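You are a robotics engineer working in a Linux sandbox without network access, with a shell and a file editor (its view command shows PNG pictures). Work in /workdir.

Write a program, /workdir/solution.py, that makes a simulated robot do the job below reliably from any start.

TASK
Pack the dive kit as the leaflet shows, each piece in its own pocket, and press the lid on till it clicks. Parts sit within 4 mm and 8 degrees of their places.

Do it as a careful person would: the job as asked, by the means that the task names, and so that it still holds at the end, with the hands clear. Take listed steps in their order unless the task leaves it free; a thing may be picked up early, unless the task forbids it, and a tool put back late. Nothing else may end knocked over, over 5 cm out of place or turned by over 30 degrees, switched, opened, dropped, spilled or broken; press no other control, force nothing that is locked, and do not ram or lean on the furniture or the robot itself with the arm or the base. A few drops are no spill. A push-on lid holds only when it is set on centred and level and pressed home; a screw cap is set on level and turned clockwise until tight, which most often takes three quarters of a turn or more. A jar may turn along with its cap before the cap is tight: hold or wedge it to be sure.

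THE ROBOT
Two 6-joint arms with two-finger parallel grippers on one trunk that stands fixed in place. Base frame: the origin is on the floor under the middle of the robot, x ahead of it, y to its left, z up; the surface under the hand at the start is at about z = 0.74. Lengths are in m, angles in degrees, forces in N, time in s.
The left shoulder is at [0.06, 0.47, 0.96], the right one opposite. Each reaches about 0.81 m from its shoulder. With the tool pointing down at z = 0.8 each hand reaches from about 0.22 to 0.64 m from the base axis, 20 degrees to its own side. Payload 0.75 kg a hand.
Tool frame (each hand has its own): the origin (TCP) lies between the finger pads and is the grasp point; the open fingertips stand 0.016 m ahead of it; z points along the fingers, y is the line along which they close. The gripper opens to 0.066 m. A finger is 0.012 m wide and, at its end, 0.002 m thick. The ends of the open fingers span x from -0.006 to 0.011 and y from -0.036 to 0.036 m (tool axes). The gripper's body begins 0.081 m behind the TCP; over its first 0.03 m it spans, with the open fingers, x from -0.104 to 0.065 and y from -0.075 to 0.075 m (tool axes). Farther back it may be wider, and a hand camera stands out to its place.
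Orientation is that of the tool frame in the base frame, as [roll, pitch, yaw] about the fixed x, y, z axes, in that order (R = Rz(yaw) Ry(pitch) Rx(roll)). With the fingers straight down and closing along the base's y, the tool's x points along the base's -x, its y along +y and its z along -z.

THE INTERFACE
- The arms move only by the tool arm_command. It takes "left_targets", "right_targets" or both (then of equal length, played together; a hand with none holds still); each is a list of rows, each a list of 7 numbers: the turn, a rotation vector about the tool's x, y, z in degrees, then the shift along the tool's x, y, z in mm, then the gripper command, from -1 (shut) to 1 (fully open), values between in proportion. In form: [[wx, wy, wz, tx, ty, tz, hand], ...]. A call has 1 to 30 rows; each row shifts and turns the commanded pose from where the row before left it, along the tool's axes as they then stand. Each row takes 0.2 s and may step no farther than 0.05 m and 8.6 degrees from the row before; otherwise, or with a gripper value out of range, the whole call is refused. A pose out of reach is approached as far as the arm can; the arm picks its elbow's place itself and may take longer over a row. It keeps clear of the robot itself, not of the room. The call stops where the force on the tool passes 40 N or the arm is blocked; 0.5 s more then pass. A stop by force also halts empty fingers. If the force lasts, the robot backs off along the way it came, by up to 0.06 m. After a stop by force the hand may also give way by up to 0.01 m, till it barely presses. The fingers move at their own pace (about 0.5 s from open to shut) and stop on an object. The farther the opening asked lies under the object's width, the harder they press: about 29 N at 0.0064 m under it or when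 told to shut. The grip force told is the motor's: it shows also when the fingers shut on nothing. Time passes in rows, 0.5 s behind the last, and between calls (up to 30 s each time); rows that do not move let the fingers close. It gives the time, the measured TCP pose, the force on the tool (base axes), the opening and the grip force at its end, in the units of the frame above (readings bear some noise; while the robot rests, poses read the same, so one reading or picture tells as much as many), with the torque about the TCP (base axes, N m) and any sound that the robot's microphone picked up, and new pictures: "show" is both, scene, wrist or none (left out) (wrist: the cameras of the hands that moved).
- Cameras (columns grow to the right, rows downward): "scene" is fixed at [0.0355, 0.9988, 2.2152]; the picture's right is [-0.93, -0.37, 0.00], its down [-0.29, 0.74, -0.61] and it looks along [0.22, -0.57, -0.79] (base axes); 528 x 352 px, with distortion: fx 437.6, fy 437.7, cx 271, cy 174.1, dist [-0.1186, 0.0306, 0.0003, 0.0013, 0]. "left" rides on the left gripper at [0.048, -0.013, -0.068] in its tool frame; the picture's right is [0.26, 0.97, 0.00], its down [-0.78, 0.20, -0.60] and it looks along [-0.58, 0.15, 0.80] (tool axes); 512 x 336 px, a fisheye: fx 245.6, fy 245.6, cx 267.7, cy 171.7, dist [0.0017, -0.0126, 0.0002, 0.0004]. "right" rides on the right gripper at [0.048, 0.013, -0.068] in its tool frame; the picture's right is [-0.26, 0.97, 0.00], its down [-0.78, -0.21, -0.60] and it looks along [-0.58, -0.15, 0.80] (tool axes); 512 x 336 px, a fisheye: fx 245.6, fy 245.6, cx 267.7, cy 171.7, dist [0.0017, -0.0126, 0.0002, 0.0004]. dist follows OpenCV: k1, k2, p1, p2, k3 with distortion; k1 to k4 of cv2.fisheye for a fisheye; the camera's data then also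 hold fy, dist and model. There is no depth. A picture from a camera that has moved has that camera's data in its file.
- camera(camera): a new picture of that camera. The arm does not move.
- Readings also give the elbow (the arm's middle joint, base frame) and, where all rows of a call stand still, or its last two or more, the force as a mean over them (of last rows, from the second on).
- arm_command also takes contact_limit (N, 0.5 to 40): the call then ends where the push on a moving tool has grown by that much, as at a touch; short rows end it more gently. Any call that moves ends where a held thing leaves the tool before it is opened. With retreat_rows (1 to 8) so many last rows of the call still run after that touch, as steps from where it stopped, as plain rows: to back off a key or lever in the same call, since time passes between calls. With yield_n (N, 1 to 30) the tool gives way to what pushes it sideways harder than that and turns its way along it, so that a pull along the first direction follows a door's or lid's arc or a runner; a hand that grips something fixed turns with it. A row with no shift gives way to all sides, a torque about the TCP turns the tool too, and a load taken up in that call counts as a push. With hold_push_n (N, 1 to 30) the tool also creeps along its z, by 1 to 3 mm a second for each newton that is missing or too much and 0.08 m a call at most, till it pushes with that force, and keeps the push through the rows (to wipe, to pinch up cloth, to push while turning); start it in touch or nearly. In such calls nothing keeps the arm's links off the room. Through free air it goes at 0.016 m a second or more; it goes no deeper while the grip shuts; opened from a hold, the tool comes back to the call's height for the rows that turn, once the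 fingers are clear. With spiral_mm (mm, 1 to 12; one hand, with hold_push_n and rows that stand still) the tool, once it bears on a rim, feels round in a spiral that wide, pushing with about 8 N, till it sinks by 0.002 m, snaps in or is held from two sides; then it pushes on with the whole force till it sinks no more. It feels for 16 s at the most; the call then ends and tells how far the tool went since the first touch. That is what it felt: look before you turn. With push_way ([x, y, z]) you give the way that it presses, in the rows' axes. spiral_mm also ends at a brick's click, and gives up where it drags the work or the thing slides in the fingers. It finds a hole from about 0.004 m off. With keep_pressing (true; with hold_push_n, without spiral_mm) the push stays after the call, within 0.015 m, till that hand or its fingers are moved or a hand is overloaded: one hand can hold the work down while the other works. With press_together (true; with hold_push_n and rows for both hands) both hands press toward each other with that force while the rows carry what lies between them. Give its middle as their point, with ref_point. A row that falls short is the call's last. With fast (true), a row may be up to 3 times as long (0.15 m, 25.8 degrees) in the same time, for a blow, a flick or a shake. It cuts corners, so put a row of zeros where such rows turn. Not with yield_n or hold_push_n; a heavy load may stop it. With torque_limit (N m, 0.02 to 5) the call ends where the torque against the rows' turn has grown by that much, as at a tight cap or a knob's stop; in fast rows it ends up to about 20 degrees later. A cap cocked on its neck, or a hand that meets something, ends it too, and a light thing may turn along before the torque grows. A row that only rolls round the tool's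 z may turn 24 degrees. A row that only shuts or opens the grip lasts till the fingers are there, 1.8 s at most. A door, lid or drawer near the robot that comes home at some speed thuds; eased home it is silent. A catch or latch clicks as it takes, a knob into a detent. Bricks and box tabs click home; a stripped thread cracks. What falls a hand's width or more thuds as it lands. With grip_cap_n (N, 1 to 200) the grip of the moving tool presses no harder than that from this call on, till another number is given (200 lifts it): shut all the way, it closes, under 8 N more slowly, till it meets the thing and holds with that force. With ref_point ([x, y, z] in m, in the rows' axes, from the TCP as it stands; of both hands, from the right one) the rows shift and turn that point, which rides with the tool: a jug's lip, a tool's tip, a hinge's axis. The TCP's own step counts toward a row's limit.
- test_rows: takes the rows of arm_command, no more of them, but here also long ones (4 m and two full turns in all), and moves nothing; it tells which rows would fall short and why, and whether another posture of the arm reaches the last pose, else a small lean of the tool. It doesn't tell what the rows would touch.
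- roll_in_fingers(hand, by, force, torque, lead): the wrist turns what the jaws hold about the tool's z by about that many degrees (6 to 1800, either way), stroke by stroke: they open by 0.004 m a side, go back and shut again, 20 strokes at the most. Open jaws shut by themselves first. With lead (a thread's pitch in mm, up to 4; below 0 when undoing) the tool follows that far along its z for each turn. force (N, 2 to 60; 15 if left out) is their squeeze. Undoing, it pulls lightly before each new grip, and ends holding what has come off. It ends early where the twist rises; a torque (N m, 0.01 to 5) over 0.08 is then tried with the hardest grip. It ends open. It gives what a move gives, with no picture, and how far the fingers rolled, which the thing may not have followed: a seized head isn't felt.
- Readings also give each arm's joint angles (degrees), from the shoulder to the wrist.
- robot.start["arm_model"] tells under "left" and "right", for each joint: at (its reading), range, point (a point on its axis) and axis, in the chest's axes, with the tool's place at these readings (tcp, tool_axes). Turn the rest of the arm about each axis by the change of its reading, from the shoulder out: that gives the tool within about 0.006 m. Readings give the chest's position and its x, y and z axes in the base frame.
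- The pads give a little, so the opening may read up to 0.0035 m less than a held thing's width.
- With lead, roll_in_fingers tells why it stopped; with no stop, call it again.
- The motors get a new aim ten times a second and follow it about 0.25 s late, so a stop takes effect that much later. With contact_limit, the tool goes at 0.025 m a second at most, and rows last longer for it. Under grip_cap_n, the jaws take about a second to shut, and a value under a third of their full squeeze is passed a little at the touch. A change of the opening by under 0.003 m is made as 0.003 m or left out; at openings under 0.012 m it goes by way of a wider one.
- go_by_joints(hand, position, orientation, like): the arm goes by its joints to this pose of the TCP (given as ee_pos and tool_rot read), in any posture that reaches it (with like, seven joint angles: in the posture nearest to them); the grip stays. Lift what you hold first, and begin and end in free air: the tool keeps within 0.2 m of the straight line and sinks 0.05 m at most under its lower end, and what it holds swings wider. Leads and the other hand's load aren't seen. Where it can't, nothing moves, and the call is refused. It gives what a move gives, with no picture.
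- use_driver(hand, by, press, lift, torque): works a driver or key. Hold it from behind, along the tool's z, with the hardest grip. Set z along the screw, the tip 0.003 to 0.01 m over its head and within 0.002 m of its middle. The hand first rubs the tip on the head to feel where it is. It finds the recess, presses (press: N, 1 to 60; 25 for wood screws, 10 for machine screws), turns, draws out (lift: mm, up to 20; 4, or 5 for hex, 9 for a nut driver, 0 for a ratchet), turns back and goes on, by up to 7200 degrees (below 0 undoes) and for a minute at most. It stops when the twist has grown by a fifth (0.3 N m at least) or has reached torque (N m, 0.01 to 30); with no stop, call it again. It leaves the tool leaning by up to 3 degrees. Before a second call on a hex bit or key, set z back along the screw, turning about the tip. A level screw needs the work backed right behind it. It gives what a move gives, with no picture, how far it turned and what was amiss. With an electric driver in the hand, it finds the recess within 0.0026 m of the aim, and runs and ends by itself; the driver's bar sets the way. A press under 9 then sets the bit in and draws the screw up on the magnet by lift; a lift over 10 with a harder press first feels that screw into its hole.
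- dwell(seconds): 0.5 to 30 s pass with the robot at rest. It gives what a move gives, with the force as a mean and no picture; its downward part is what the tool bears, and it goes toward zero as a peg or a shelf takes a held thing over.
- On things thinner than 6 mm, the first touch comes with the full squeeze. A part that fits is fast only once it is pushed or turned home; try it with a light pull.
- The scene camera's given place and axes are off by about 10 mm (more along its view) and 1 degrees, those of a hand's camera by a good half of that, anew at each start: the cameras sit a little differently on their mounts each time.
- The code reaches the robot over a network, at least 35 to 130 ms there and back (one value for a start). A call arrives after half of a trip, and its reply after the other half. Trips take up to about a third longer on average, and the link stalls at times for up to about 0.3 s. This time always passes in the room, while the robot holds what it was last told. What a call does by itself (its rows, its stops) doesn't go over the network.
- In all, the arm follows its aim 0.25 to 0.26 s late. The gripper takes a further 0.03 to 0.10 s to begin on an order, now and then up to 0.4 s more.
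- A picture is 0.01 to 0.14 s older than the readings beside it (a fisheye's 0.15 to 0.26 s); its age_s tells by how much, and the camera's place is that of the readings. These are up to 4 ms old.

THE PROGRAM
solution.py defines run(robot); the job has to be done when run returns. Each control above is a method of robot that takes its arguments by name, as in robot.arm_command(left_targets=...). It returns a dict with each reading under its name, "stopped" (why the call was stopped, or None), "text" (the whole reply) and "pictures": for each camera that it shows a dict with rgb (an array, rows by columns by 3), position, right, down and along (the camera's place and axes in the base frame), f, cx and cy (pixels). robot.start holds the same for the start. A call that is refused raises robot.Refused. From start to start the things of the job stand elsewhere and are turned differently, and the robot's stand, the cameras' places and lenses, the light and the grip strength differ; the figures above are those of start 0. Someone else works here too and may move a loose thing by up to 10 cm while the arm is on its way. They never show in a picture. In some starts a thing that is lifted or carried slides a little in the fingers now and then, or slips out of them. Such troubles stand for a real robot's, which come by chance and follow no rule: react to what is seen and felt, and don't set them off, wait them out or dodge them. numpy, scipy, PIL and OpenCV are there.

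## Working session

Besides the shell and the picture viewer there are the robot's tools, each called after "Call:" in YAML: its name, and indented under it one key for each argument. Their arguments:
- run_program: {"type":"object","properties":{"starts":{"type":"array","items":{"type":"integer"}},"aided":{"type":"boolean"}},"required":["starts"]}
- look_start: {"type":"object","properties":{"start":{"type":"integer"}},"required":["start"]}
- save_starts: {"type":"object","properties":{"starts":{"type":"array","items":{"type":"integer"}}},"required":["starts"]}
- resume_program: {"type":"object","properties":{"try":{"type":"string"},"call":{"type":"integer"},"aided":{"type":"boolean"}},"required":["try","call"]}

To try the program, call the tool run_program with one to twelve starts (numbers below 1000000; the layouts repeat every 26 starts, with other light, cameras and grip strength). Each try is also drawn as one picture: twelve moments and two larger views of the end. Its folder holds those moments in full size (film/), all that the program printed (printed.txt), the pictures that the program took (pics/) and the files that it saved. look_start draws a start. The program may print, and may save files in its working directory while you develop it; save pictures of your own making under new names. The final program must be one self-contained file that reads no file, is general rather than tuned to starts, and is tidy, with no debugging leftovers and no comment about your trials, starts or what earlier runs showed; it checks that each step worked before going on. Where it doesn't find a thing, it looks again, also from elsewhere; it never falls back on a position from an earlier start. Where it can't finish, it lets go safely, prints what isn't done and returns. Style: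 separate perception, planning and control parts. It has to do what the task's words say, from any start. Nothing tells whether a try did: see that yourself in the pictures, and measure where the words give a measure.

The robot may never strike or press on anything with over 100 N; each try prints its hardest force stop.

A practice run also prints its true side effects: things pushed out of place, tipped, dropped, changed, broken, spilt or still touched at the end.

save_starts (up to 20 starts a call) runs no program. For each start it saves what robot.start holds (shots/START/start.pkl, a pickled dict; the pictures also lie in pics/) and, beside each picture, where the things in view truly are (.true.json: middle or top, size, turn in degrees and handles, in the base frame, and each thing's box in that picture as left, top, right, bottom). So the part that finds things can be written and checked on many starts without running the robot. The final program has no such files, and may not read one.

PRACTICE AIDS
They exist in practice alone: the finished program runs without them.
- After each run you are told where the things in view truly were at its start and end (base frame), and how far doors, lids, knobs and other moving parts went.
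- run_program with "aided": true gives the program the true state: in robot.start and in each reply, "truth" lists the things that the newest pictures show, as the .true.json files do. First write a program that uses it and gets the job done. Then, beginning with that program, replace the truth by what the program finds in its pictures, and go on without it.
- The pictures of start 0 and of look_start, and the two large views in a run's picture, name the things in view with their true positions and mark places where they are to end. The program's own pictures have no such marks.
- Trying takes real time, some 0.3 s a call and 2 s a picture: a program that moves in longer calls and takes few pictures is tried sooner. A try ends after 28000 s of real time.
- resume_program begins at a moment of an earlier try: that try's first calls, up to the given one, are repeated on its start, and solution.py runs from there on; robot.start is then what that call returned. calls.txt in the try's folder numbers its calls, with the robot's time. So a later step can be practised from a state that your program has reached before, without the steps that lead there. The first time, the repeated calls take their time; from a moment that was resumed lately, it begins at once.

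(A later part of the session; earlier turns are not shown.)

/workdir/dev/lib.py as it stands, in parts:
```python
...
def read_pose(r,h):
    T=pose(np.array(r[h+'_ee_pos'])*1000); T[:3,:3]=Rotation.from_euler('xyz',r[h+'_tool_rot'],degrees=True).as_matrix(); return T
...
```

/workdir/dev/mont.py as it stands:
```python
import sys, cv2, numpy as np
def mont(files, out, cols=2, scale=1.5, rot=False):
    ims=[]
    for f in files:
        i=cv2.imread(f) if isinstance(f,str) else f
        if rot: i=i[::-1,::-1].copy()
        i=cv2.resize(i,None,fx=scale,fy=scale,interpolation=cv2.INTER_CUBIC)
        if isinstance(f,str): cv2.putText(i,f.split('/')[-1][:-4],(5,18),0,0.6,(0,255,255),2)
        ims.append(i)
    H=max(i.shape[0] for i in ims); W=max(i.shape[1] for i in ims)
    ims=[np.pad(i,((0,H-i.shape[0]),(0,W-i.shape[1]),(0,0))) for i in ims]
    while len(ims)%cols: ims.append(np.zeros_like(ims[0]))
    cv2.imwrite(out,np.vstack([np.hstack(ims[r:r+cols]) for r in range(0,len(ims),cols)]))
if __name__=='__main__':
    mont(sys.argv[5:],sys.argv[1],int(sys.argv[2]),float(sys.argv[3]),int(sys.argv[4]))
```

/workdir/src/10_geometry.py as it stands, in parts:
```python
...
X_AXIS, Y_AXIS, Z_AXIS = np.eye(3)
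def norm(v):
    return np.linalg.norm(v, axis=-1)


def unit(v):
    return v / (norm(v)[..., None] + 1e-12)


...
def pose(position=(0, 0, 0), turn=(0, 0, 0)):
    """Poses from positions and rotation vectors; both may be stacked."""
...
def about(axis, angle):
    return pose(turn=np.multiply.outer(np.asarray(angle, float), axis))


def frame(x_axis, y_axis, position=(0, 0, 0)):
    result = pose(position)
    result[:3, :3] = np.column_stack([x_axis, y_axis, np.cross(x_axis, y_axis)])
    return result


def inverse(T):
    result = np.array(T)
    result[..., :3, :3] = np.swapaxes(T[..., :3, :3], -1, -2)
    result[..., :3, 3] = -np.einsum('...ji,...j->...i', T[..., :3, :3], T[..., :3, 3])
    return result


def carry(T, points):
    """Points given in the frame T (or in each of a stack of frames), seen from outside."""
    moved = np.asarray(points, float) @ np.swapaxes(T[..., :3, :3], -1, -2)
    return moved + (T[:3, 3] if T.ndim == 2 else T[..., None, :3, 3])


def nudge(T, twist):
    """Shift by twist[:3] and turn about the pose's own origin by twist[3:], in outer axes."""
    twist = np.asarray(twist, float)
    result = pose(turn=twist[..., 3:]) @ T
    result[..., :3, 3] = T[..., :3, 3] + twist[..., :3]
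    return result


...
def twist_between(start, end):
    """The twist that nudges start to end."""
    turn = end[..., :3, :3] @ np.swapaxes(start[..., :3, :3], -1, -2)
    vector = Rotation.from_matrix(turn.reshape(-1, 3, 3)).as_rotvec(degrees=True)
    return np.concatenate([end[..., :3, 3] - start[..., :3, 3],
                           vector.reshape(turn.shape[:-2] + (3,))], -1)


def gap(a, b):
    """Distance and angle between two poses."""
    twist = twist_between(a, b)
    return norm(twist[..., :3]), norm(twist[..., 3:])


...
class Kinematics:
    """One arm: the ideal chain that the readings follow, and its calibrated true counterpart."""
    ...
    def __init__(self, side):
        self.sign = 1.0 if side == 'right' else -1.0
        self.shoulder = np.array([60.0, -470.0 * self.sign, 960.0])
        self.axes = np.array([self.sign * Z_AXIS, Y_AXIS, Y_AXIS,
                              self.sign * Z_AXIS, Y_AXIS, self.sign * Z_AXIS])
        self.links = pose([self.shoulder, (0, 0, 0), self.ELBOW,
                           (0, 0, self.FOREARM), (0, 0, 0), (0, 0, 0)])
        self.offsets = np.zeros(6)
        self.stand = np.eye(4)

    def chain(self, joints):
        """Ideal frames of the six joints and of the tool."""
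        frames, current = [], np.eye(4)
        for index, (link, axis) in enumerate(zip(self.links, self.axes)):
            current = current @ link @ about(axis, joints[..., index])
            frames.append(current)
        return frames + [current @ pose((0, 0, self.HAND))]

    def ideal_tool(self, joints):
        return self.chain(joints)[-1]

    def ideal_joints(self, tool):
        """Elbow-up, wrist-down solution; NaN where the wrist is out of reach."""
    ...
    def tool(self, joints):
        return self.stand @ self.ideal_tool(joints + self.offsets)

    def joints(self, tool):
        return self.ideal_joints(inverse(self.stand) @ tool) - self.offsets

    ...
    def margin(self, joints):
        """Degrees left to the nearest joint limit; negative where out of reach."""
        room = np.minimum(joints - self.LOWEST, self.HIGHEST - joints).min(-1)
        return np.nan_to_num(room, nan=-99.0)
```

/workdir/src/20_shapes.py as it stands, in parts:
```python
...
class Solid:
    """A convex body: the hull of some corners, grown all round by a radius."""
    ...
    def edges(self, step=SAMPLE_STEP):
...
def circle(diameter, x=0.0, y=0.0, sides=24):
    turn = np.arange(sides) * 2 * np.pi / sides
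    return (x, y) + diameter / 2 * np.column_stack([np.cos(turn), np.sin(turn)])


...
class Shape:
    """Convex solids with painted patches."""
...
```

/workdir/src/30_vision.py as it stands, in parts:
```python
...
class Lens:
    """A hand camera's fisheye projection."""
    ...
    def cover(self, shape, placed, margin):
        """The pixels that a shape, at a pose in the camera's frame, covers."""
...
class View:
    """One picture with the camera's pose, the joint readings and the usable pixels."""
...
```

View /workdir/view/a.png

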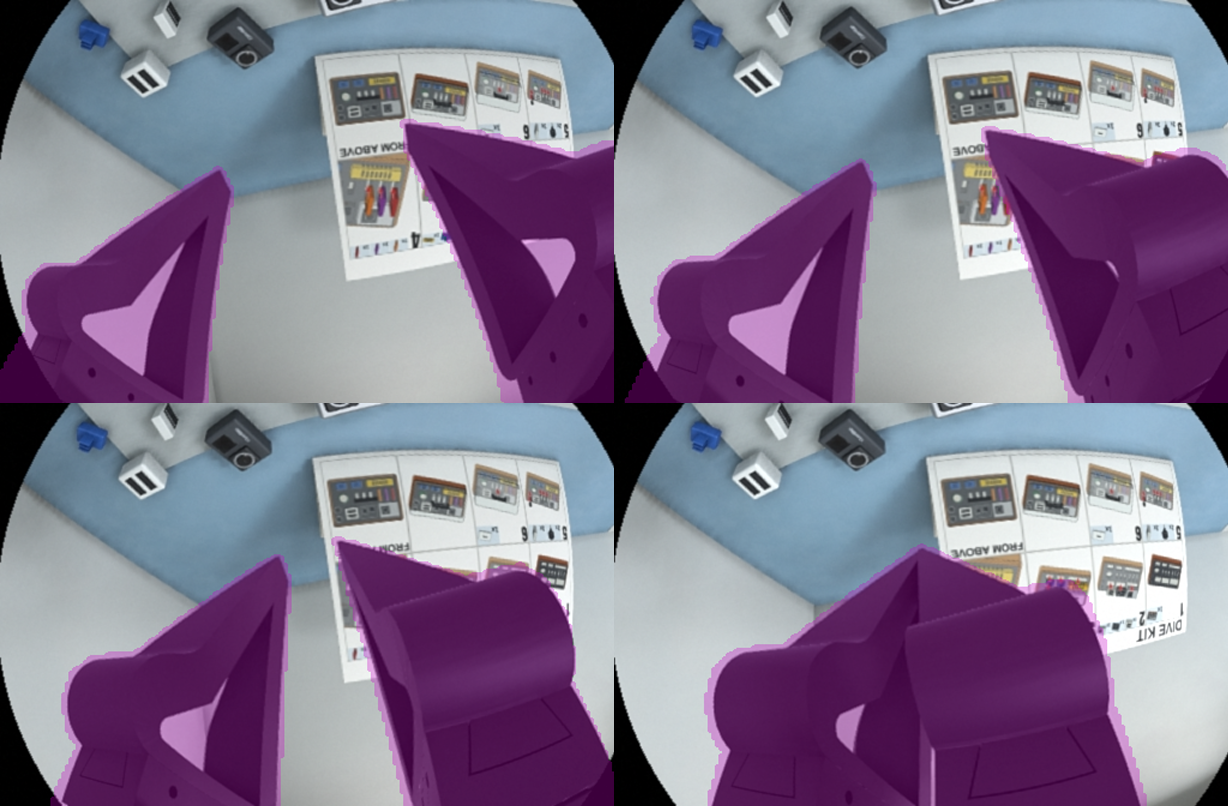

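```bash
cd /workdir && cat dev/e3.py | head -50; cat > dev/t5.py <<'E'
import sys; sys.path.insert(0,'dev')
from lib import *
log=pickle.load(open('runs/006_start0/log.pkl','rb')); print(len(log))
K=Kinematics('right'); last=None
for i,l in enumerate(log[1:130]):
    if l[0]!='arm_command' or 'right_targets' not in l[1]: continue
    C=pose(l[3]['right'][0]*1000); C[:3,:3]=l[3]['right'][1]; c=K.ideal_joints(C); q=K.ideal_joints(read_pose(l[2],'right'))
    if last is not None and i<75: print(i,'dc',c-last[0],'dq',q-last[1],'q-c',q-c)
    last=(c,q)
E
python dev/t5.py
```

```text
def run(robot):
    e = Exp(robot); h='right'; marks=[]
    try:
        e.move('left',[0.35,0.40,1.0],tool_R(0))
        P=np.array([0.5,-0.15,0.88]); R=tool_R(20,10)
        e.move(h,P,R); q=ik(h,P,R)
        marks.append(('zero',len(e.log)))
        for k in range(20): e.move(h,P,R,quiet=True)
        for j in (0,1,2,4):
            marks.append((f'j{j}',len(e.log)))
            A=3 if j==1 else 1.5
            for d in np.r_[np.linspace(0,A,11),np.linspace(A,-A,21),np.linspace(-A,0,11)]:
                qq=q.copy(); qq[j]+=d; jmove(e,h,qq)
        marks.append(('z',len(e.log)))
        for d in np.r_[np.linspace(0,20,11),np.linspace(20,-20,21),np.linspace(-20,0,11)]:
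            e.move(h,P+[0,0,d/1000],R,quiet=True)
        marks.append(('zcl',len(e.log)))
        for d in np.r_[np.linspace(0,20,11),np.linspace(20,-20,21),np.linspace(-20,0,11)]:
            r=e.move(h,P+[0,0,d/1000],R,quiet=True,contact_limit=30)
        marks.append(('dwell',len(e.log)))
        for k in range(10): e.call('dwell',seconds=2)
        marks.append(('end',len(e.log)))
    finally:
        pickle.dump(marks,open('marks.pkl','wb'))
        e.save()
291
2 dc [0. 0. 0. 0. 0. 0.] dq [ 0.04  0.19 -0.2  -0.06 -0.18 -0.03] q-c [-0.02 -0.4   0.71 -0.22 -0.03  0.5 ]
3 dc [0. 0. 0. 0. 0. 0.] dq [ 0.    0.05 -0.11  0.    0.06  0.  ] q-c [-0.01 -0.35  0.6  -0.22  0.03  0.5 ]
4 dc [0. 0. 0. 0. 0. 0.] dq [ 0.01  0.03 -0.08 -0.    0.05  0.01] q-c [ 0.   -0.31  0.52 -0.22  0.07  0.5 ]
5 dc [0. 0. 0. 0. 0. 0.] dq [ 0.02 -0.01  0.02 -0.04 -0.11  0.04] q-c [ 0.02 -0.32  0.54 -0.26 -0.04  0.54]
6 dc [0. 0. 0. 0. 0. 0.] dq [ 0.01  0.04 -0.07 -0.    0.03  0.01] q-c [ 0.03 -0.28  0.47 -0.26 -0.    0.55]
7 dc [0. 0. 0. 0. 0. 0.] dq [ 0.    0.02 -0.06  0.    0.04 -0.  ] q-c [ 0.03 -0.26  0.41 -0.26  0.03  0.55]
8 dc [0. 0. 0. 0. 0. 0.] dq [ 0.02 -0.03  0.06 -0.02 -0.13 -0.07] q-c [ 0.05 -0.28  0.47 -0.28 -0.1   0.48]
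9 dc [0. 0. 0. 0. 0. 0.] dq [-0.02 -0.01 -0.02  0.    0.03 -0.02] q-c [ 0.03 -0.29  0.44 -0.28 -0.07  0.46]
10 dc [0. 0. 0. 0. 0. 0.] dq [ 0.    0.03 -0.05  0.    0.02  0.  ] q-c [ 0.03 -0.26  0.39 -0.28 -0.04  0.46]
11 dc [0. 0. 0. 0. 0. 0.] dq [ 0.    0.03 -0.05  0.    0.02  0.  ] q-c [ 0.03 -0.24  0.34 -0.28 -0.02  0.46]
12 dc [0. 0. 0. 0. 0. 0.] dq [ 0.01  0.01 -0.02 -0.    0.01  0.01] q-c [ 0.04 -0.22  0.32 -0.28 -0.01  0.47]
13 dc [0. 0. 0. 0. 0. 0.] dq [ 0.    0.04 -0.04 -0.    0.01  0.  ] q-c [ 0.05 -0.19  0.27 -0.28 -0.    0.47]
14 dc [0. 0. 0. 0. 0. 0.] dq [ 0.02 -0.05  0.1  -0.04 -0.15  0.04] q-c [ 0.07 -0.24  0.38 -0.32 -0.15  0.51]
15 dc [0. 0. 0. 0. 0. 0.] dq [ 0.02  0.02 -0.05 -0.    0.04  0.02] q-c [ 0.08 -0.22  0.33 -0.32 -0.11  0.53]
16 dc [0. 0. 0. 0. 0. 0.] dq [ 0.    0.01  0.01 -0.   -0.01  0.  ] q-c [ 0.08 -0.21  0.33 -0.32 -0.13  0.53]
17 dc [0. 0. 0. 0. 0. 0.] dq [ 0.01  0.01 -0.02 -0.    0.01  0.01] q-c [ 0.09 -0.2   0.31 -0.33 -0.12  0.54]
18 dc [0. 0. 0. 0. 0. 0.] dq [ 0.    0.04 -0.04 -0.    0.01  0.  ] q-c [ 0.09 -0.17  0.27 -0.33 -0.11  0.54]
19 dc [0. 0. 0. 0. 0. 0.] dq [0. 0. 0. 0. 0. 0.] q-c [ 0.09 -0.17  0.27 -0.33 -0.11  0.54]
20 dc [0. 0. 0. 0. 0. 0.] dq [ 0.01  0.02 -0.01 -0.   -0.    0.01] q-c [ 0.1  -0.15  0.25 -0.33 -0.12  0.55]
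21 dc [0. 0. 0. 0. 0. 0.] dq [ 0.    0.01  0.01 -0.   -0.01  0.  ] q-c [ 0.1  -0.14  0.26 -0.33 -0.13  0.55]
22 dc [ 0.  0. -0.  0.  0.  0.] dq [ 0.01  0.01 -0.02 -0.    0.01  0.01] q-c [ 0.11 -0.13  0.24 -0.33 -0.12  0.56]
23 dc [ 0.15 -0.    0.    0.    0.   -0.  ] dq [-0.01  0.    0.02  0.02 -0.02 -0.11] q-c [-0.04 -0.13  0.26 -0.31 -0.14  0.45]
24 dc [ 0.15  0.    0.   -0.    0.    0.  ] dq [ 0.06  0.03 -0.05 -0.01  0.03  0.06] q-c [-0.14 -0.1   0.2  -0.32 -0.12  0.51]
25 dc [ 0.15 -0.   -0.   -0.    0.   -0.  ] dq [ 0.19 -0.   -0.   -0.03  0.22  0.  ] q-c [-0.09 -0.1   0.2  -0.35  0.11  0.52]
26 dc [ 0.15  0.    0.    0.   -0.    0.  ] dq [ 0.08  0.04 -0.1   0.06  0.15 -0.15] q-c [-0.17 -0.06  0.1  -0.29  0.26  0.37]
27 dc [ 0.15  0.    0.   -0.    0.   -0.  ] dq [ 0.09  0.   -0.01 -0.02 -0.09 -0.1 ] q-c [-0.22 -0.06  0.09 -0.31  0.16  0.27]
28 dc [ 0.15  0.    0.    0.    0.   -0.  ] dq [ 0.2  -0.01  0.   -0.03 -0.09  0.01] q-c [-0.18 -0.06  0.1  -0.34  0.07  0.28]
29 dc [ 0.15  0.   -0.   -0.    0.    0.  ] dq [ 0.27 -0.03  0.05 -0.23 -0.06 -0.02] q-c [-0.06 -0.1   0.15 -0.57  0.01  0.25]
30 dc [ 0.15 -0.    0.   -0.   -0.   -0.  ] dq [ 0.06  0.02 -0.06 -0.01  0.04  0.06] q-c [-0.15 -0.07  0.08 -0.58  0.06  0.31]
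31 dc [ 0.15  0.   -0.    0.    0.   -0.  ] dq [ 0.09  0.05 -0.16  0.18  0.16 -0.3 ] q-c [-0.21 -0.02 -0.08 -0.39  0.22  0.01]
32 dc [ 0.15 -0.    0.    0.    0.    0.  ] dq [ 0.11 -0.02  0.03 -0.   -0.01  0.01] q-c [-0.25 -0.04 -0.05 -0.4   0.21  0.03]
33 dc [0. 0. 0. 0. 0. 0.] dq [ 0.01  0.01 -0.03 -0.    0.03  0.01] q-c [-0.24 -0.03 -0.08 -0.4   0.23  0.03]
34 dc [-0.15  0.   -0.   -0.    0.   -0.  ] dq [ 0.01  0.01 -0.02 -0.    0.01  0.01] q-c [-0.08 -0.02 -0.11 -0.4   0.24  0.04]
35 dc [-0.15 -0.    0.   -0.    0.    0.  ] dq [-0.    0.02 -0.04  0.02  0.01 -0.11] q-c [ 0.06  0.01 -0.15 -0.38  0.26 -0.07]
36 dc [-0.15  0.   -0.    0.    0.    0.  ] dq [-0.06  0.01 -0.02  0.01  0.01 -0.07] q-c [ 0.15  0.02 -0.17 -0.37  0.26 -0.14]
37 dc [-0.15 -0.    0.    0.   -0.   -0.  ] dq [-0.22  0.02 -0.06  0.18  0.2  -0.11] q-c [ 0.08  0.04 -0.24 -0.18  0.46 -0.24]
38 dc [-0.15  0.    0.   -0.    0.    0.  ] dq [-0.04 -0.02  0.01 -0.19 -0.04  0.34] q-c [ 0.19  0.02 -0.23 -0.37  0.43  0.09]
39 dc [-0.15  0.    0.    0.    0.    0.  ] dq [-0.02  0.03 -0.03 -0.1   0.03  0.03] q-c [ 0.32  0.05 -0.26 -0.47  0.46  0.12]
40 dc [-0.15 -0.    0.   -0.    0.   -0.  ] dq [-0.15 -0.01  0.05 -0.05 -0.13  0.07] q-c [ 0.32  0.04 -0.21 -0.52  0.32  0.19]
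41 dc [-0.15  0.    0.    0.   -0.    0.  ] dq [-0.12  0.01  0.04 -0.05 -0.14  0.1 ] q-c [ 0.34  0.04 -0.17 -0.57  0.19  0.3 ]
42 dc [-0.15  0.    0.    0.    0.   -0.  ] dq [-0.25 -0.03  0.29  0.11 -0.3  -0.09] q-c [ 0.24  0.02  0.12 -0.46 -0.11  0.21]
43 dc [-0.15  0.   -0.   -0.    0.    0.  ] dq [-0.3  -0.    0.06  0.19  0.09 -0.18] q-c [ 0.09  0.01  0.18 -0.27 -0.01  0.03]
44 dc [-0.15 -0.    0.   -0.    0.    0.  ] dq [-0.09  0.07 -0.17 -0.03  0.32  0.02] q-c [ 0.15  0.09  0.01 -0.3   0.31  0.05]
45 dc [-0.15 -0.   -0.    0.    0.   -0.  ] dq [-0.11  0.02 -0.04  0.    0.01 -0.01] q-c [ 0.19  0.11 -0.02 -0.3   0.32  0.03]
46 dc [-0.15  0.    0.   -0.   -0.   -0.  ] dq [-0.16  0.01 -0.    0.1  -0.04 -0.  ] q-c [ 0.18  0.12 -0.03 -0.2   0.28  0.03]
47 dc [-0.15  0.   -0.    0.    0.    0.  ] dq [-0.17 -0.01 -0.05 -0.    0.06  0.03] q-c [ 0.16  0.11 -0.08 -0.21  0.34  0.05]
48 dc [-0.15  0.    0.   -0.   -0.   -0.  ] dq [-0.23 -0.01  0.03  0.   -0.01 -0.03] q-c [ 0.08  0.1  -0.05 -0.2   0.33  0.02]
49 dc [-0.15 -0.    0.    0.    0.    0.  ] dq [-0.12 -0.02  0.01 -0.28 -0.01  0.3 ] q-c [ 0.11  0.08 -0.04 -0.48  0.32  0.33]
50 dc [-0.15  0.   -0.   -0.   -0.    0.  ] dq [-0.07  0.1  -0.12  0.01  0.01 -0.08] q-c [ 0.19  0.18 -0.16 -0.47  0.33  0.25]
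51 dc [-0.15 -0.    0.    0.   -0.   -0.  ] dq [-0.12 -0.01  0.09  0.   -0.07 -0.01] q-c [ 0.22  0.16 -0.07 -0.47  0.26  0.23]
52 dc [-0.15 -0.   -0.   -0.    0.    0.  ] dq [-0.12 -0.01 -0.08  0.02  0.08 -0.13] q-c [ 0.25  0.15 -0.15 -0.44  0.34  0.1 ]
53 dc [-0.15  0.   -0.    0.   -0.    0.  ] dq [-0.16  0.02 -0.04  0.06  0.    0.2 ] q-c [ 0.24  0.18 -0.2  -0.38  0.35  0.31]
54 dc [0. 0. 0. 0. 0. 0.] dq [-0.05 -0.01  0.03  0.01 -0.03 -0.05] q-c [ 0.19  0.17 -0.16 -0.37  0.32  0.25]
55 dc [ 0.15 -0.    0.   -0.    0.   -0.  ] dq [-0.   -0.    0.02 -0.02 -0.02  0.11] q-c [ 0.04  0.17 -0.14 -0.39  0.3   0.36]
56 dc [ 0.15  0.    0.    0.   -0.    0.  ] dq [0. 0. 0. 0. 0. 0.] q-c [-0.11  0.17 -0.14 -0.39  0.3   0.36]
57 dc [ 0.15  0.   -0.    0.    0.    0.  ] dq [ 0.01 -0.    0.    0.14 -0.05 -0.25] q-c [-0.26  0.16 -0.13 -0.25  0.26  0.11]
58 dc [ 0.15 -0.    0.    0.    0.   -0.  ] dq [ 0.14 -0.04  0.13 -0.03 -0.18 -0.04] q-c [-0.26  0.12 -0.01 -0.28  0.07  0.07]
59 dc [ 0.15  0.    0.   -0.   -0.    0.  ] dq [ 0.19 -0.03  0.05 -0.04 -0.01  0.2 ] q-c [-0.22  0.09  0.04 -0.31  0.06  0.28]
60 dc [ 0.15 -0.   -0.    0.    0.    0.  ] dq [ 0.29  0.07 -0.14 -0.19  0.13 -0.02] q-c [-0.08  0.16 -0.1  -0.5   0.19  0.25]
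61 dc [ 0.15  0.    0.   -0.   -0.   -0.  ] dq [-0.01  0.    0.02  0.02 -0.02 -0.11] q-c [-0.23  0.17 -0.09 -0.48  0.17  0.14]
62 dc [ 0.15 -0.   -0.    0.    0.    0.  ] dq [ 0.11 -0.03  0.12 -0.   -0.08  0.02] q-c [-0.27  0.13  0.03 -0.49  0.08  0.16]
63 dc [ 0.15  0.    0.   -0.   -0.    0.  ] dq [ 0.1   0.06 -0.13  0.11  0.04 -0.05] q-c [-0.32  0.2  -0.1  -0.38  0.12  0.11]
64 dc [ 0.15  0.   -0.    0.    0.   -0.  ] dq [ 0.24 -0.05  0.07 -0.01 -0.02  0.04] q-c [-0.23  0.14 -0.03 -0.39  0.1   0.15]
65 dc [0. 0. 0. 0. 0. 0.] dq [ 0.01  0.02 -0.01 -0.   -0.    0.01] q-c [-0.22  0.16 -0.04 -0.39  0.1   0.16]
66 dc [ 0.   0.3  0.   0.   0.  -0. ] dq [ 0.02 -0.    0.01  0.14 -0.05 -0.24] q-c [-0.2  -0.14 -0.03 -0.25  0.05 -0.08]
67 dc [ 0.   0.3 -0.  -0.   0.  -0. ] dq [ 0.03  0.   -0.01 -0.15  0.05  0.3 ] q-c [-0.17 -0.44 -0.04 -0.4   0.1   0.22]
68 dc [ 0.   0.3  0.  -0.  -0.   0. ] dq [ 0.03  0.33 -0.04 -0.03  0.04  0.15] q-c [-0.14 -0.41 -0.08 -0.43  0.14  0.37]
69 dc [0.  0.3 0.  0.  0.  0. ] dq [ 0.02  0.22  0.05 -0.01 -0.06 -0.16] q-c [-0.12 -0.49 -0.03 -0.44  0.08  0.22]
70 dc [ 0.   0.3  0.  -0.   0.   0. ] dq [-0.01  0.13  0.08  0.03 -0.11 -0.01] q-c [-0.13 -0.66  0.05 -0.41 -0.03  0.21]
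71 dc [-0.   0.3  0.   0.  -0.  -0. ] dq [ 0.02  0.27 -0.02 -0.05 -0.02  0.05] q-c [-0.11 -0.7   0.03 -0.46 -0.05  0.26]
72 dc [0.  0.3 0.  0.  0.  0. ] dq [-0.01  0.23 -0.    0.01 -0.13  0.09] q-c [-0.12 -0.77  0.02 -0.45 -0.18  0.35]
73 dc [ 0.   0.3  0.  -0.  -0.   0. ] dq [ 0.02  0.49  0.1  -0.01 -0.06 -0.24] q-c [-0.1  -0.58  0.12 -0.46 -0.24  0.11]
74 dc [-0.   0.3 -0.  -0.  -0.  -0. ] dq [ 0.01  0.4   0.06 -0.    0.17 -0.07] q-c [-0.09 -0.48  0.18 -0.46 -0.08  0.04]
```

```bash
cd /workdir && cat > dev/t5.py <<'E'
import sys; sys.path.insert(0,'dev')
from lib import *
def lever(K,q):
    F=K.chain(q); r=lambda T:norm(T[:2,3]-K.shoulder[:2])
    e,w,t=r(F[2]),r(F[3]),r(F[6]@pose((0,0,-100))); return np.array([(0.4*e+0.4*(e+w)+0.4*w+0.6*t)/1000,(0.4*(w-e)+0.4*(w-e)+0.6*(t-e))/1000,0.6*(t-w)/1000])
for s in (0,4,9):
  log=pickle.load(open(f'runs/005_start{s}/log.pkl','rb'))
  for h in ('left','right'):
    K=Kinematics(h); last=None; D=[]
    for i,l in enumerate(log[1:]):
        if l[0]!='arm_command' or h+'_targets' not in l[1]: continue
        C=pose(l[3][h][0]*1000); C[:3,:3]=l[3][h][1]; c=K.ideal_joints(C); q=K.ideal_joints(read_pose(l[2],h))
        if last is not None: D.append(np.r_[q-last[1],q-c,lever(K,q),len(l[1][h+'_targets'])])
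        last=(c,q)
    D=np.array(D); D=D[~np.isnan(D).any(1)]; print(s,h)
    for big in (0,1):
      o=''
      for j in range(6):
        for sg in (1,-1):
            k=(D[:,j]*sg>(3 if big else 0.25))&((D[:,-1]>2) if big else (D[:,-1]<2))
            if k.sum()<3: o+=' ---'; continue
            if j in(1,2):
                x=D[k,11+j]; b=(x@D[k,6+j])/(x@x) if sg<0 else 0; A=np.polyfit(x-x.mean(),D[k,6+j],1); o+=' j%d%+d: %.2f%+.1f(t-%.2f)~%.2f'%(j,sg,A[1],A[0],x.mean(),np.std(D[k,6+j]-np.polyval(A,x-x.mean())))
            else: o+=' %.2f~%.2f'%(np.median(D[k,6+j]),np.std(D[k,6+j]))
        o+=' |'
      print('   ','big' if big else 'sml',o)
E
python dev/t5.py
```

```text
0 left
    sml  -0.13~0.16 0.14~0.16 | j1+1: -0.67+1.1(t-0.86)~0.11 j1-1: 1.53+2.2(t-0.82)~0.19 | j2+1: -0.36-4.3(t-0.41)~0.35 j2-1: 0.42-8.3(t-0.41)~0.46 | 0.16~0.30 0.60~0.32 | -0.30~0.29 0.13~0.28 | -0.17~0.38 0.15~0.40 |
    big  -0.09~0.11 0.11~2.37 | j1+1: -1.21+15.3(t-0.92)~1.42 j1-1: 1.43+1.6(t-0.77)~0.17 | j2+1: -0.18-2.2(t-0.39)~0.24 j2-1: 1.46-1.3(t-0.43)~2.79 | 0.34~2.09 0.34~0.68 | -0.32~3.89 -0.05~0.25 | -0.28~7.61 0.10~30.26 |
0 right
    sml  -0.09~0.14 0.27~0.13 | j1+1: -0.05+4.8(t-0.96)~0.47 j1-1: 1.93+2.5(t-0.89)~0.22 | j2+1: -0.54-6.0(t-0.42)~0.56 j2-1: 0.00-12.9(t-0.42)~0.57 | -0.78~0.22 -0.36~0.26 | 0.00~0.34 0.53~0.34 | 0.06~0.26 0.35~0.25 |
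    big  -0.15~0.11 0.26~0.37 | j1+1: -0.31+3.0(t-0.94)~0.29 j1-1: 2.31+2.4(t-0.84)~1.74 | j2+1: -1.56-54.0(t-0.42)~3.22 j2-1: 0.20+12.1(t-0.42)~0.62 | -0.68~1.95 -0.32~0.31 | 0.11~0.41 0.47~2.03 | -0.01~16.86 0.22~0.17 |
4 left
    sml  -0.16~0.12 0.12~0.13 | j1+1: -0.31+4.0(t-0.93)~0.69 j1-1: 1.37-2.3(t-0.81)~0.52 | j2+1: -0.38+6.9(t-0.41)~0.56 j2-1: 0.30-17.2(t-0.42)~0.56 | 0.12~0.25 0.45~0.25 | -0.03~0.30 0.35~0.36 | -0.44~0.28 0.04~0.28 |
    big  -0.22~0.69 0.08~1.57 | j1+1: -0.75+5.1(t-0.95)~0.37 j1-1: 2.07+8.0(t-0.78)~1.54 | j2+1: -1.33-61.9(t-0.40)~2.41 j2-1: 0.64-22.7(t-0.42)~0.72 | 0.15~1.76 0.55~1.07 | -0.29~1.19 0.46~0.34 | -0.61~7.73 0.10~24.41 |
4 right
    sml  -0.14~0.11 0.14~0.13 | j1+1: 0.14+2.6(t-1.00)~0.44 j1-1: 2.09-3.8(t-0.92)~0.54 | j2+1: -0.80+2.9(t-0.42)~0.55 j2-1: -0.27-4.9(t-0.42)~0.57 | -0.66~0.23 -0.20~0.24 | 0.18~0.35 0.68~0.32 | -0.21~0.26 0.27~0.29 |
    big  -0.26~1.09 0.16~0.27 | j1+1: -0.10+2.8(t-0.98)~0.36 j1-1: 2.97+4.5(t-0.87)~1.75 | j2+1: -1.82-16.5(t-0.41)~2.24 j2-1: -0.25+15.8(t-0.43)~0.62 | -0.61~0.22 -0.14~2.43 | 0.23~0.30 0.52~0.68 | -0.33~11.84 0.35~15.50 |
9 left
    sml  -0.16~0.09 0.18~0.11 | j1+1: 0.51+15.0(t-1.01)~0.88 j1-1: 1.96+2.6(t-0.90)~0.66 | j2+1: -1.04-13.2(t-0.41)~0.94 j2-1: -0.45-10.7(t-0.42)~1.47 | 0.21~0.23 0.59~0.22 | 0.27~0.73 0.53~0.58 | -0.28~0.28 0.20~0.27 |
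    big  -0.23~1.12 0.12~2.42 | j1+1: -1.72+6.9(t-1.00)~3.63 j1-1: 3.30+7.5(t-0.86)~2.07 | j2+1: -3.05-17.9(t-0.40)~4.17 j2-1: 2.33+154.1(t-0.42)~6.98 | 0.20~1.52 0.76~1.46 | 0.30~4.90 0.43~1.83 | -0.53~25.51 0.06~27.80 |
9 right
    sml  -0.32~0.12 0.05~0.10 | j1+1: 0.47+8.6(t-1.01)~0.62 j1-1: 2.09+1.2(t-0.96)~0.38 | j2+1: -1.01-7.5(t-0.43)~0.72 j2-1: -0.82-25.5(t-0.43)~1.19 | 0.14~0.20 0.48~0.19 | 0.44~0.56 0.58~0.46 | -0.36~0.30 -0.01~0.25 |
    big  -0.34~0.55 0.07~0.09 | j1+1: -0.34+3.2(t-1.01)~1.81 j1-1: 2.28+3.0(t-0.90)~0.73 | j2+1: -1.23+16.9(t-0.42)~1.44 j2-1: 0.14+20.3(t-0.43)~3.59 | 0.09~0.44 0.43~1.35 | 0.24~1.49 0.76~1.53 | -0.38~14.81 0.13~5.19 |
```

```bash
cd /workdir && python - <<'E'
import re
s=open('src/10_geometry.py').read()
s=s.replace("""        self.stand = np.eye(4)

""","""        self.stand = np.eye(4)
        self.flange = np.eye(4)

""")
s=s.replace("return self.stand @ self.ideal_tool(joints + self.offsets)","return self.stand @ self.ideal_tool(joints + self.offsets) @ self.flange")
s=s.replace("return self.ideal_joints(inverse(self.stand) @ tool) - self.offsets","return self.ideal_joints(inverse(self.stand) @ tool @ inverse(self.flange)) - self.offsets")
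open('src/10_geometry.py','w').write(s)
E
cat > src/22_gripper.py <<'E'


# ======================================================================
# Models: the gripper (tool frame)
# ======================================================================

FULL_OPENING = 66.0
TIP = np.array([2.3, 0.0, 16.0])        # midway between the fingertips


def finger_section(z, outer_z=None):
    """Corners of the finger on the +y side, shut, where its inner face is at height z."""
    corners = []
    for level, start, slope in ((z, -0.15, 0.084), (z if outer_z is None else outer_z, 0.75, 0.412)):
        back = TIP[2] - level
        corners += [(x, start + slope * back, level) for x in (-2.7 - 0.32 * back, 7.35 + 0.22 * back)]
    return corners


def both_fingers(corners, opening):
    return [(np.array(corners) + (0, opening / 2, 0)) * (1, side, 1) for side in (1, -1)]


def fingertips(opening):
    """The straight ends of the fingers, whose outlines tell where the camera sits."""
    wedge = finger_section(TIP[2]) + finger_section(-32.0)
    shape = Shape([Solid(corners, DARK) for corners in both_fingers(wedge, opening)], step=1.2)
    shape.edges.crisp[:] = False
    shape.edges = shape.edges[shape.edges.point[:, 2] > -14]
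    return shape


def whole_fingers(opening):
    """All of the fingers that the hand's camera can see."""
    wedge = finger_section(TIP[2]) + finger_section(-90.0, -37.0)
    ring = [(x, y, z) for x, z in circle(21, 17, -49.5, sides=12) for y in (18, 25.5)]
    root = [(x, y, z) for x in (-25, 18.5) for y, z in ((12, -54), (27, -51), (6, -85), (26, -85))]
    return Shape([Solid(corners) for piece in (wedge, ring, root)
                  for corners in both_fingers(piece, opening)], step=20)


def gripper_balls(opening):
    """Centres and radii of balls that stand for the hand in collision checks."""
    balls = []
    for z in (16, 12, 7, 1, -6, -15, -25, -37):
        corners = np.array(finger_section(z))
        if z < 5:
            corners = np.vstack([corners, (corners[::2] + corners[1::2]) / 2])
        balls += [(*point, 0.05 * (TIP[2] - z)) for point in np.vstack(both_fingers(corners, opening))]
    roots = [(17, 22, -50), (-16, 19, -55), (0, 19, -68)]
    balls += [(*point, 17) for point in np.vstack(both_fingers(roots, opening))]
    balls += [(x, y, -85, 20) for x in (-12, 12) for y in (-64, -32, 0, 32, 64)]
    balls += [(x, y, z, 20) for x, z in ((-50, -100), (-90, -107), (-100, -122)) for y in (-14, 14)]
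    balls += [(50, y, -84, 19) for y in (-13, 13)]
    balls += [(0, 0, z, 42) for z in (-125, -165, -205)]
    balls = np.array(balls, float)
    return balls[:, :3], balls[:, 3]
E
cat > src/60_arm.py <<'E'


# ======================================================================
# Control
# ======================================================================

class Blocked(Exception):
    """The robot ended a move early."""


class Arm:
    """Drives one arm in joint space, making up for the friction of its soft joints."""

    MOST_ROWS = 30
    FRICTION = np.array([0.15, 1.15, 0.3, 0.2, 0.2, 0.2])
    SAG = np.array([0.0, 0.8, 0.0, 0.0, 0.0, 0.0])

    def __init__(self, robot, side):
        self.robot, self.side = robot, side
        self.kinematics = Kinematics(side)
        self.grip = FULL_OPENING
        self.read(robot.start)
        self.command = self.joints.copy()
        picture = robot.start['pictures'][side]
        self.lens = Lens(picture)
        camera = frame(picture['right'], picture['down'], 1000 * np.array(picture['position']))
        camera[:3, :3] = Rotation.from_matrix(camera[:3, :3]).as_matrix()
        self.mount = inverse(self.reading) @ camera
        self.finger_masks = {}

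    def read(self, reply):
        self.reading = pose(1000 * np.array(reply[self.side + '_ee_pos']))
        self.reading[:3, :3] = Rotation.from_euler(
            'xyz', reply[self.side + '_tool_rot'], degrees=True).as_matrix()
        self.joints = self.kinematics.ideal_joints(self.reading)
        if np.isnan(self.joints).any():
            self.joints = np.delete(reply[self.side + '_joint angles'], 2)
        self.opening = 1000 * reply[self.side + '_gripper_width']
        self.force = np.array(reply[self.side + '_contact_force'])
        self.reply = reply

    @property
    def tool(self):
        return self.kinematics.tool(self.joints)

    def rows(self, commands):
        """Rows for arm_command that lead through the joint commands, split where too long."""
        rows, last = [], self.command
        grip = float(np.clip(2 * self.grip / FULL_OPENING - 1, -1, 1))
        for command in commands:
            for count in itertools.count(1):
                tools = self.kinematics.ideal_tool(np.linspace(last, command, count + 1))
                steps = twist_between(np.eye(4), inverse(tools[:-1]) @ tools[1:])
                if norm(steps[:, :3]).max() < 45 and norm(steps[:, 3:]).max() < 8:
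                    break
            rows += [[*step[3:].tolist(), *step[:3].tolist(), grip] for step in steps]
            last = command
        return rows

    def send(self, commands, show=False, **options):
        rows = self.rows(commands)
        self.command = np.array(commands[-1])
        for first in range(0, len(rows), self.MOST_ROWS):
            if show and first + self.MOST_ROWS >= len(rows):
                options['show'] = 'wrist'
            targets = {self.side + '_targets': rows[first:first + self.MOST_ROWS]}
            self.read(self.robot.arm_command(**targets, **options))
            if self.reply['stopped']:
                raise Blocked(self.reply['stopped'])

    def go_by_joints(self, joints):
        """An absolute move, after which the commanded pose is known exactly."""
        tool = self.kinematics.ideal_tool(joints)
        self.read(self.robot.go_by_joints(
            hand=self.side, position=(tool[:3, 3] / 1000).tolist(),
            orientation=Rotation.from_matrix(tool[:3, :3]).as_euler('xyz', degrees=True).tolist(),
            like=np.insert(joints, 2, 0.0).tolist()))
        self.command = np.array(joints)

    def slack(self, joints, direction):
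        """How far the joints stay from their command when they last moved in these directions."""
        return self.SAG - self.FRICTION * direction

    def follow(self, path, rest=0, show=False, **options):
        """Lead the joints themselves, not just their commands, along a path."""
        path = np.array(path)
        direction = np.tanh(np.diff(path, axis=0, prepend=[self.joints]) / 0.03)
        commands = list(path - self.slack(path, direction))
        self.send(commands + commands[-1:] * rest, show, **options)

    def set_grip(self, opening, **options):
        self.grip = opening
        self.send([self.command] * 2, **options)

    def view(self):
        """The picture that came with the last reply."""
        opening = round(self.opening)
        if opening not in self.finger_masks:
            self.finger_masks[opening] = self.lens.cover(whole_fingers(opening), inverse(self.mount), 3)
        return View(self.reply['pictures'][self.side]['rgb'], self.lens, self.tool @ self.mount,
                    ~self.finger_masks[opening], self.joints)

    def look(self):
        self.send([self.command] * 2, show=True)
        return self.view()
E
cat > dev/rec.py <<'E'


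import pickle, time
np.set_printoptions(suppress=True, precision=2, linewidth=170)
class Recorder:
    def __init__(s, robot):
        s.robot=robot; s.start=robot.start; s.Refused=robot.Refused; s.log=[dict(name='start',kw={},reply=robot.start,tag='start')]; s.tag=''; s.arms={}
    def __getattr__(s, name):
        def call(**kw):
            r=getattr(s.robot,name)(**kw); r2=dict(r); 
            s.log.append(dict(name=name,kw=kw,reply=r2,tag=s.tag,cmd={h:a.command.copy() for h,a in s.arms.items()})); return r
        return call
    def save(s): pickle.dump(s.log,open('log.pkl','wb'))
def truth_pose(t): return pose(np.array(t['centre'])*1000,(0,0,t['yaw']))
E
cat > dev/e6.py <<'E'
DOWN=frame(-X_AXIS,Y_AXIS)
def orientations():
    o=[about(Z_AXIS,d)@about(Y_AXIS,-t)@about(Z_AXIS,y-d)@DOWN for t in (0,15,30,45) for d in (range(0,360,45) if t else [0]) for y in range(0,360,20)]
    return np.array(o)
ORI=orientations()
def view_options(arm,target,dist,spot=(-0.12,0,1),floor=835):
    T=ORI.copy(); local=arm.mount[:3,3]+unit(np.array(spot))*dist
    T[:,:3,3]=target-T[:,:3,:3]@local; q=arm.kinematics.joints(T); c,r=gripper_balls(66); B=carry(T,c)
    ok=(arm.kinematics.margin(q)>8)&((B[...,2]-r).min(1)>floor)&((B[...,0]+r).max(1)<770)&((B[...,1]-r).min(1)>-680)&(np.abs(q[:,3])<80)
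    return T[ok],q[ok]
def travel(arm,q,show=False):
    c,r=gripper_balls(66); K=arm.kinematics
    def seg(a,b):
        n=int(max(np.abs(b-a).max()/6,gap(K.tool(a),K.tool(b))[0]/30))+1; return np.linspace(a,b,n+1)[1:]
    path=seg(arm.joints,q)
    for lift in (4,8,12,16):
        if (carry(K.tool(path),c)[...,2]-r).min()>830: break
        mid=(arm.joints+q)/2-[0,lift,0,0,0,0]; path=np.vstack([seg(arm.joints,mid),seg(mid,q)])
    arm.follow(path,rest=3 if show else 0,show=show)
def diverse(feat,n,first=0):
    ch=[first]
    while len(ch)<min(n,len(feat)): ch.append(np.min([norm(feat-feat[k]) for k in ch],0).argmax())
    return ch
def tour(arm,Q):
    Q=list(Q)
    while Q: travel(arm,Q.pop(int(np.argmin([np.abs(q-arm.joints).max() for q in Q]))),True)
def run(robot):
    R=Recorder(robot); arms={h:Arm(R,h) for h in ('left','right')}; R.arms=arms
    truth=robot.start['truth']; rng=np.random.default_rng(1)
    case=np.array([t for t in truth if t['name']=='red filter'][0]['centre'])*1000+[10,240,14]
    try:
        home={h:arms[h].kinematics.ideal_joints(pose((360,380*(1 if h=='left' else -1),980))@about(Y_AXIS,-15)@DOWN) for h in arms}
        for h,a in arms.items():
            R.tag='sync'; a.go_by_joints(home[h]); print(h,a.joints-a.command,a.reply['stopped'])
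            R.tag='finger'; a.look()
            for w in (40,16): a.set_grip(w); a.look()
            a.set_grip(66)
        for h,a in arms.items():
            R.tag='case'; sg=1 if h=='left' else -1
            O=[view_options(a,case+[0,25*sg,0],d,(-0.15,0,1),850) for d in (170,230)]; T=np.vstack([o[0] for o in O]); Q=np.vstack([o[1] for o in O])
            k=(T[:,2,2]<-0.8)&(np.abs(Q[:,5])<130); T,Q=T[k],Q[k]; print(len(Q))
            tour(a,Q[diverse(Q*[3,3,2,1,1,0.5],10)])
            if h=='left':
                R.tag='lid'; lid=np.array([t for t in truth if 'lid' in t['name']][0]['centre'])*1000
                for d,n in ((260,3),(150,4)):
                    T,Q=view_options(a,lid+[0,0,25],d); tour(a,Q[diverse(T[:,:3,2],n)])
            else:
                R.tag='survey'
                for x,y in ((420,-120),(620,-200),(620,-350),(600,-500),(420,-500),(420,-330)):
                    T,Q=view_options(a,case*[1,1,0]+[x-510,y-30,750],270,(-0.2,0,1)); k=(norm(T[:,:3,2]-[0.2,0,-1])+norm(T[:,:3,0]+[1,0,0])*0.5).argmin(); travel(a,Q[k],True)
                for i,t in enumerate(sorted(truth,key=lambda t:np.arctan2(t['centre'][1]+.47,t['centre'][0]-.06))):
                    if 'lid' in t['name'] or t['name'] in('orange filter','purple filter'): continue
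                    R.tag='part %s %s'%(t['name'],t['centre'])
                    for d in (150,175,200,240):
                        T,Q=view_options(a,np.array(t['centre'])*1000,d,floor=822)
                        if len(Q)>5: break
                    if len(Q): tour(a,Q[diverse(T[:,:3,2],4,rng.integers(len(Q)))])
            R.tag='steps'
            for tg in ((380,0,860),(500,60*sg,860),(450,330*sg,860)):
                T,Q=view_options(a,np.array(tg)-[0,0,60],150); q=Q[rng.integers(len(Q))]; travel(a,q); T=a.kinematics.tool(q)
                for k in range(25):
                    q=a.kinematics.joints(nudge(T,np.r_[rng.uniform(-8,8,2),rng.uniform(0,25),0,0,0]))
                    if a.kinematics.margin(q)>0: a.follow(np.linspace(a.joints,q,3)[1:])
            travel(a,home[h])
    finally:
        R.save()
E
cat > dev/build.sh <<'E'
#!/bin/bash
# build.sh [extra files]: src + extras -> solution.py
cd /workdir; cat src/*.py "$@" > solution.py; python -m py_compile solution.py
E
chmod +x dev/build.sh; dev/build.sh dev/rec.py dev/e6.py; grep -A17 -E "start (9|13|17)$" alltrue.txt | cut -c1-80 | grep -E "start|batt|screw|tilt +[1-9]"
```

```text
--- start 9
  black knob screw   [0.431, -0.391, 0.761] yaw   -64.0 tilt  90 z [0.748, 0.773
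  black knob screw   [0.782, -0.411, 0.749] yaw   -15.0 tilt  72 z [0.727, 0.771
  white battery      [0.55, -0.345, 0.769] yaw     0.0 tilt   0 z [0.752, 0.786]
  white battery      [0.55, -0.315, 0.769] yaw     0.0 tilt   0 z [0.752, 0.786]
  white battery      [0.725, -0.412, 0.745] yaw    87.0 tilt  90 z [0.74, 0.751]
--- start 10
--- start 13
  black knob screw   [0.316, -0.268, 0.761] yaw   -61.0 tilt  90 z [0.748, 0.773
  black knob screw   [0.339, -0.439, 0.761] yaw     2.0 tilt  90 z [0.748, 0.773
  kit camera         [0.635, -0.443, 0.76] yaw   -36.0 tilt   7 z [0.74, 0.78] s
  twin charger       [0.481, -0.526, 0.759] yaw   100.0 tilt  11 z [0.74, 0.778]
  white battery      [0.398, -0.359, 0.765] yaw   -31.0 tilt   0 z [0.748, 0.782
  white battery      [0.43, -0.44, 0.765] yaw   100.0 tilt   0 z [0.748, 0.782] 
  white battery      [0.567, -0.542, 0.756] yaw   -72.0 tilt  90 z [0.74, 0.772]
--- start 14
--- start 17
  black knob screw   [0.276, -0.308, 0.761] yaw    17.0 tilt  90 z [0.748, 0.773
  black knob screw   [0.49, -0.51, 0.761] yaw   105.0 tilt  90 z [0.748, 0.773] 
  white battery      [0.275, -0.518, 0.757] yaw   -18.0 tilt   0 z [0.74, 0.774]
  white battery      [0.45, -0.365, 0.769] yaw     0.0 tilt   0 z [0.752, 0.786]
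  white battery      [0.481, -0.45, 0.753] yaw     1.0 tilt  90 z [0.748, 0.759]
--- start 18
```

Call:
run_program:
  starts: [0]
  aided: true

```text
start 0: the program crashed; ended at 252 s after 133 calls; force stops 0; side effects: none; picture: runs/009_start0/film.png
truly, at the start (base frame, m): silver housing middle [0.61, -0.19, 0.768], turned -85.0 degrees; kit camera middle [0.65, -0.32, 0.763], turned 18.0 degrees; twin charger middle [0.64, -0.449, 0.762], turned 1.0 degrees; yellow float middle [0.389, -0.279, 0.762], turned -156.0 degrees; green dive light middle [0.315, -0.2, 0.76], turned -167.0 degrees; blue buckle middle [0.337, -0.359, 0.761], turned -178.0 degrees; blue buckle middle [0.553, -0.474, 0.758], turned 36.0 degrees; red filter middle [0.5, -0.21, 0.774], turned 0.0 degrees; purple filter middle [0.5, -0.24, 0.774], turned 0.0 degrees; orange filter middle [0.5, -0.18, 0.774], turned 0.0 degrees; white battery middle [0.583, -0.376, 0.765], turned -4.0 degrees; white battery middle [0.5, -0.315, 0.769], turned 0.0 degrees; white battery middle [0.5, -0.345, 0.769], turned 0.0 degrees; black knob screw middle [0.411, -0.587, 0.762], turned 22.0 degrees; black knob screw middle [0.482, -0.464, 0.761], turned 173.0 degrees; clear case lid middle [0.475, 0.325, 0.779], turned 1.0 degrees
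truly, at the end (base frame, m): silver housing middle [0.61, -0.19, 0.768], turned -85.0 degrees; kit camera middle [0.65, -0.32, 0.763], turned 18.0 degrees; twin charger middle [0.64, -0.449, 0.762], turned 1.0 degrees; yellow float middle [0.389, -0.279, 0.762], turned -156.0 degrees; green dive light middle [0.315, -0.2, 0.76], turned -167.0 degrees; blue buckle middle [0.337, -0.359, 0.761], turned -178.0 degrees; blue buckle middle [0.553, -0.474, 0.758], turned 36.0 degrees; red filter middle [0.5, -0.21, 0.774], turned 0.0 degrees; purple filter middle [0.5, -0.24, 0.774], turned 0.0 degrees; orange filter middle [0.5, -0.18, 0.774], turned 0.0 degrees; white battery middle [0.583, -0.376, 0.765], turned -4.0 degrees; white battery middle [0.5, -0.315, 0.769], turned 0.0 degrees; white battery middle [0.5, -0.345, 0.769], turned 0.0 degrees; black knob screw middle [0.411, -0.587, 0.762], turned 22.0 degrees; black knob screw middle [0.482, -0.464, 0.761], turned 173.0 degrees; clear case lid middle [0.475, 0.325, 0.779], turned 1.0 degrees
left [ 0.24  1.67 -0.22  0.16  0.42  0.07] None
right [-0.07  1.54 -0.13 -0.01  0.3   0.05] None
136
80
Traceback (most recent call last):
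  File "solution.py", line 817, in run
    if len(Q): tour(a,Q[diverse(T[:,:3,2],4,rng.integers(len(Q)))])
               ~~~~^^^^^^^^^^^^^^^^^^^^^^^^^^^^^^^^^^^^^^^^^^^^^^^^
  File "solution.py", line 786, in tour
    while Q: travel(arm,Q.pop(int(np.argmin([np.abs(q-arm.joints).max() for q in Q]))),True)
             ~~~~~~^^^^^^^^^^^^^^^^^^^^^^^^^^^^^^^^^^^^^^^^^^^^^^^^^^^^^^^^^^^^^^^^^^^^^^^^^
  File "solution.py", line 779, in travel
    arm.follow(path,rest=3 if show else 0,show=show)
    ~~~~~~~~~~^^^^^^^^^^^^^^^^^^^^^^^^^^^^^^^^^^^^^^
  File "solution.py", line 730, in follow
    self.send(commands + commands[-1:] * rest, show, **options)
    ~~~~~~~~~^^^^^^^^^^^^^^^^^^^^^^^^^^^^^^^^^^^^^^^^^^^^^^^^^^
  File "solution.py", line 710, in send
    raise Blocked(self.reply['stopped'])
<run_path>.Blocked: stopped in row 8 (right hand): the arm was blocked (hand on something outside); the commanded pose is now the measured one
```

```bash
cd /workdir && tail -3 runs/009_start0/calls.txt | cut -c1-400; python - <<'E'
import sys; sys.path.insert(0,'dev')
from lib import *
log=pickle.load(open('runs/009_start0/log.pkl','rb')); K=Kinematics('right')
for l in log[-3:]:
    print(l['tag'],l['reply']['right_ee_pos'],l['reply']['right_tool_rot'],l['reply']['right_joint angles'],l['cmd']['right'],l['reply']['right_contact_force'])
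c,r=gripper_balls(66); B=carry(read_pose(log[-1]['reply'],'right'),c); print((B-r[:,None]).min(0),(B+r[:,None]).max(0))
E
```

```text
131 245.3 s arm_command
132 249.3 s arm_command
133 251.4 s arm_command
part black knob screw [0.411, -0.587, 0.762] [0.3891, -0.5712, 0.8412] [174.9, 29.3, 78.7] [-0.4, 13.8, 0.0, 124.0, -40.1, 50.2, 127.9] [  0.05  13.9  122.83 -39.91  51.1  128.07] [-9.8, -0.7, 0.8]
part black knob screw [0.411, -0.587, 0.762] [0.4273, -0.5684, 0.8485] [-168.3, 27.6, 24.4] [-11.9, 34.3, 0.0, 86.2, -6.0, 88.7, 148.3] [-14.23  34.82  85.63  -6.79  89.06 148.08] [-10.5, 17.7, 10.5]
part black knob screw [0.411, -0.587, 0.762] [0.4297, -0.5514, 0.8646] [-160.9, 15.8, 43.7] [-11.7, 29.5, 0.0, 89.6, -1.4, 85.5, 127.7] [ -24.11   19.2   109.     16.11   59.45 -133.1 ] [-12.6, 2.7, 0.6]
[ 382.17 -655.48  837.42] [ 556.18 -480.76 1093.  ]
```

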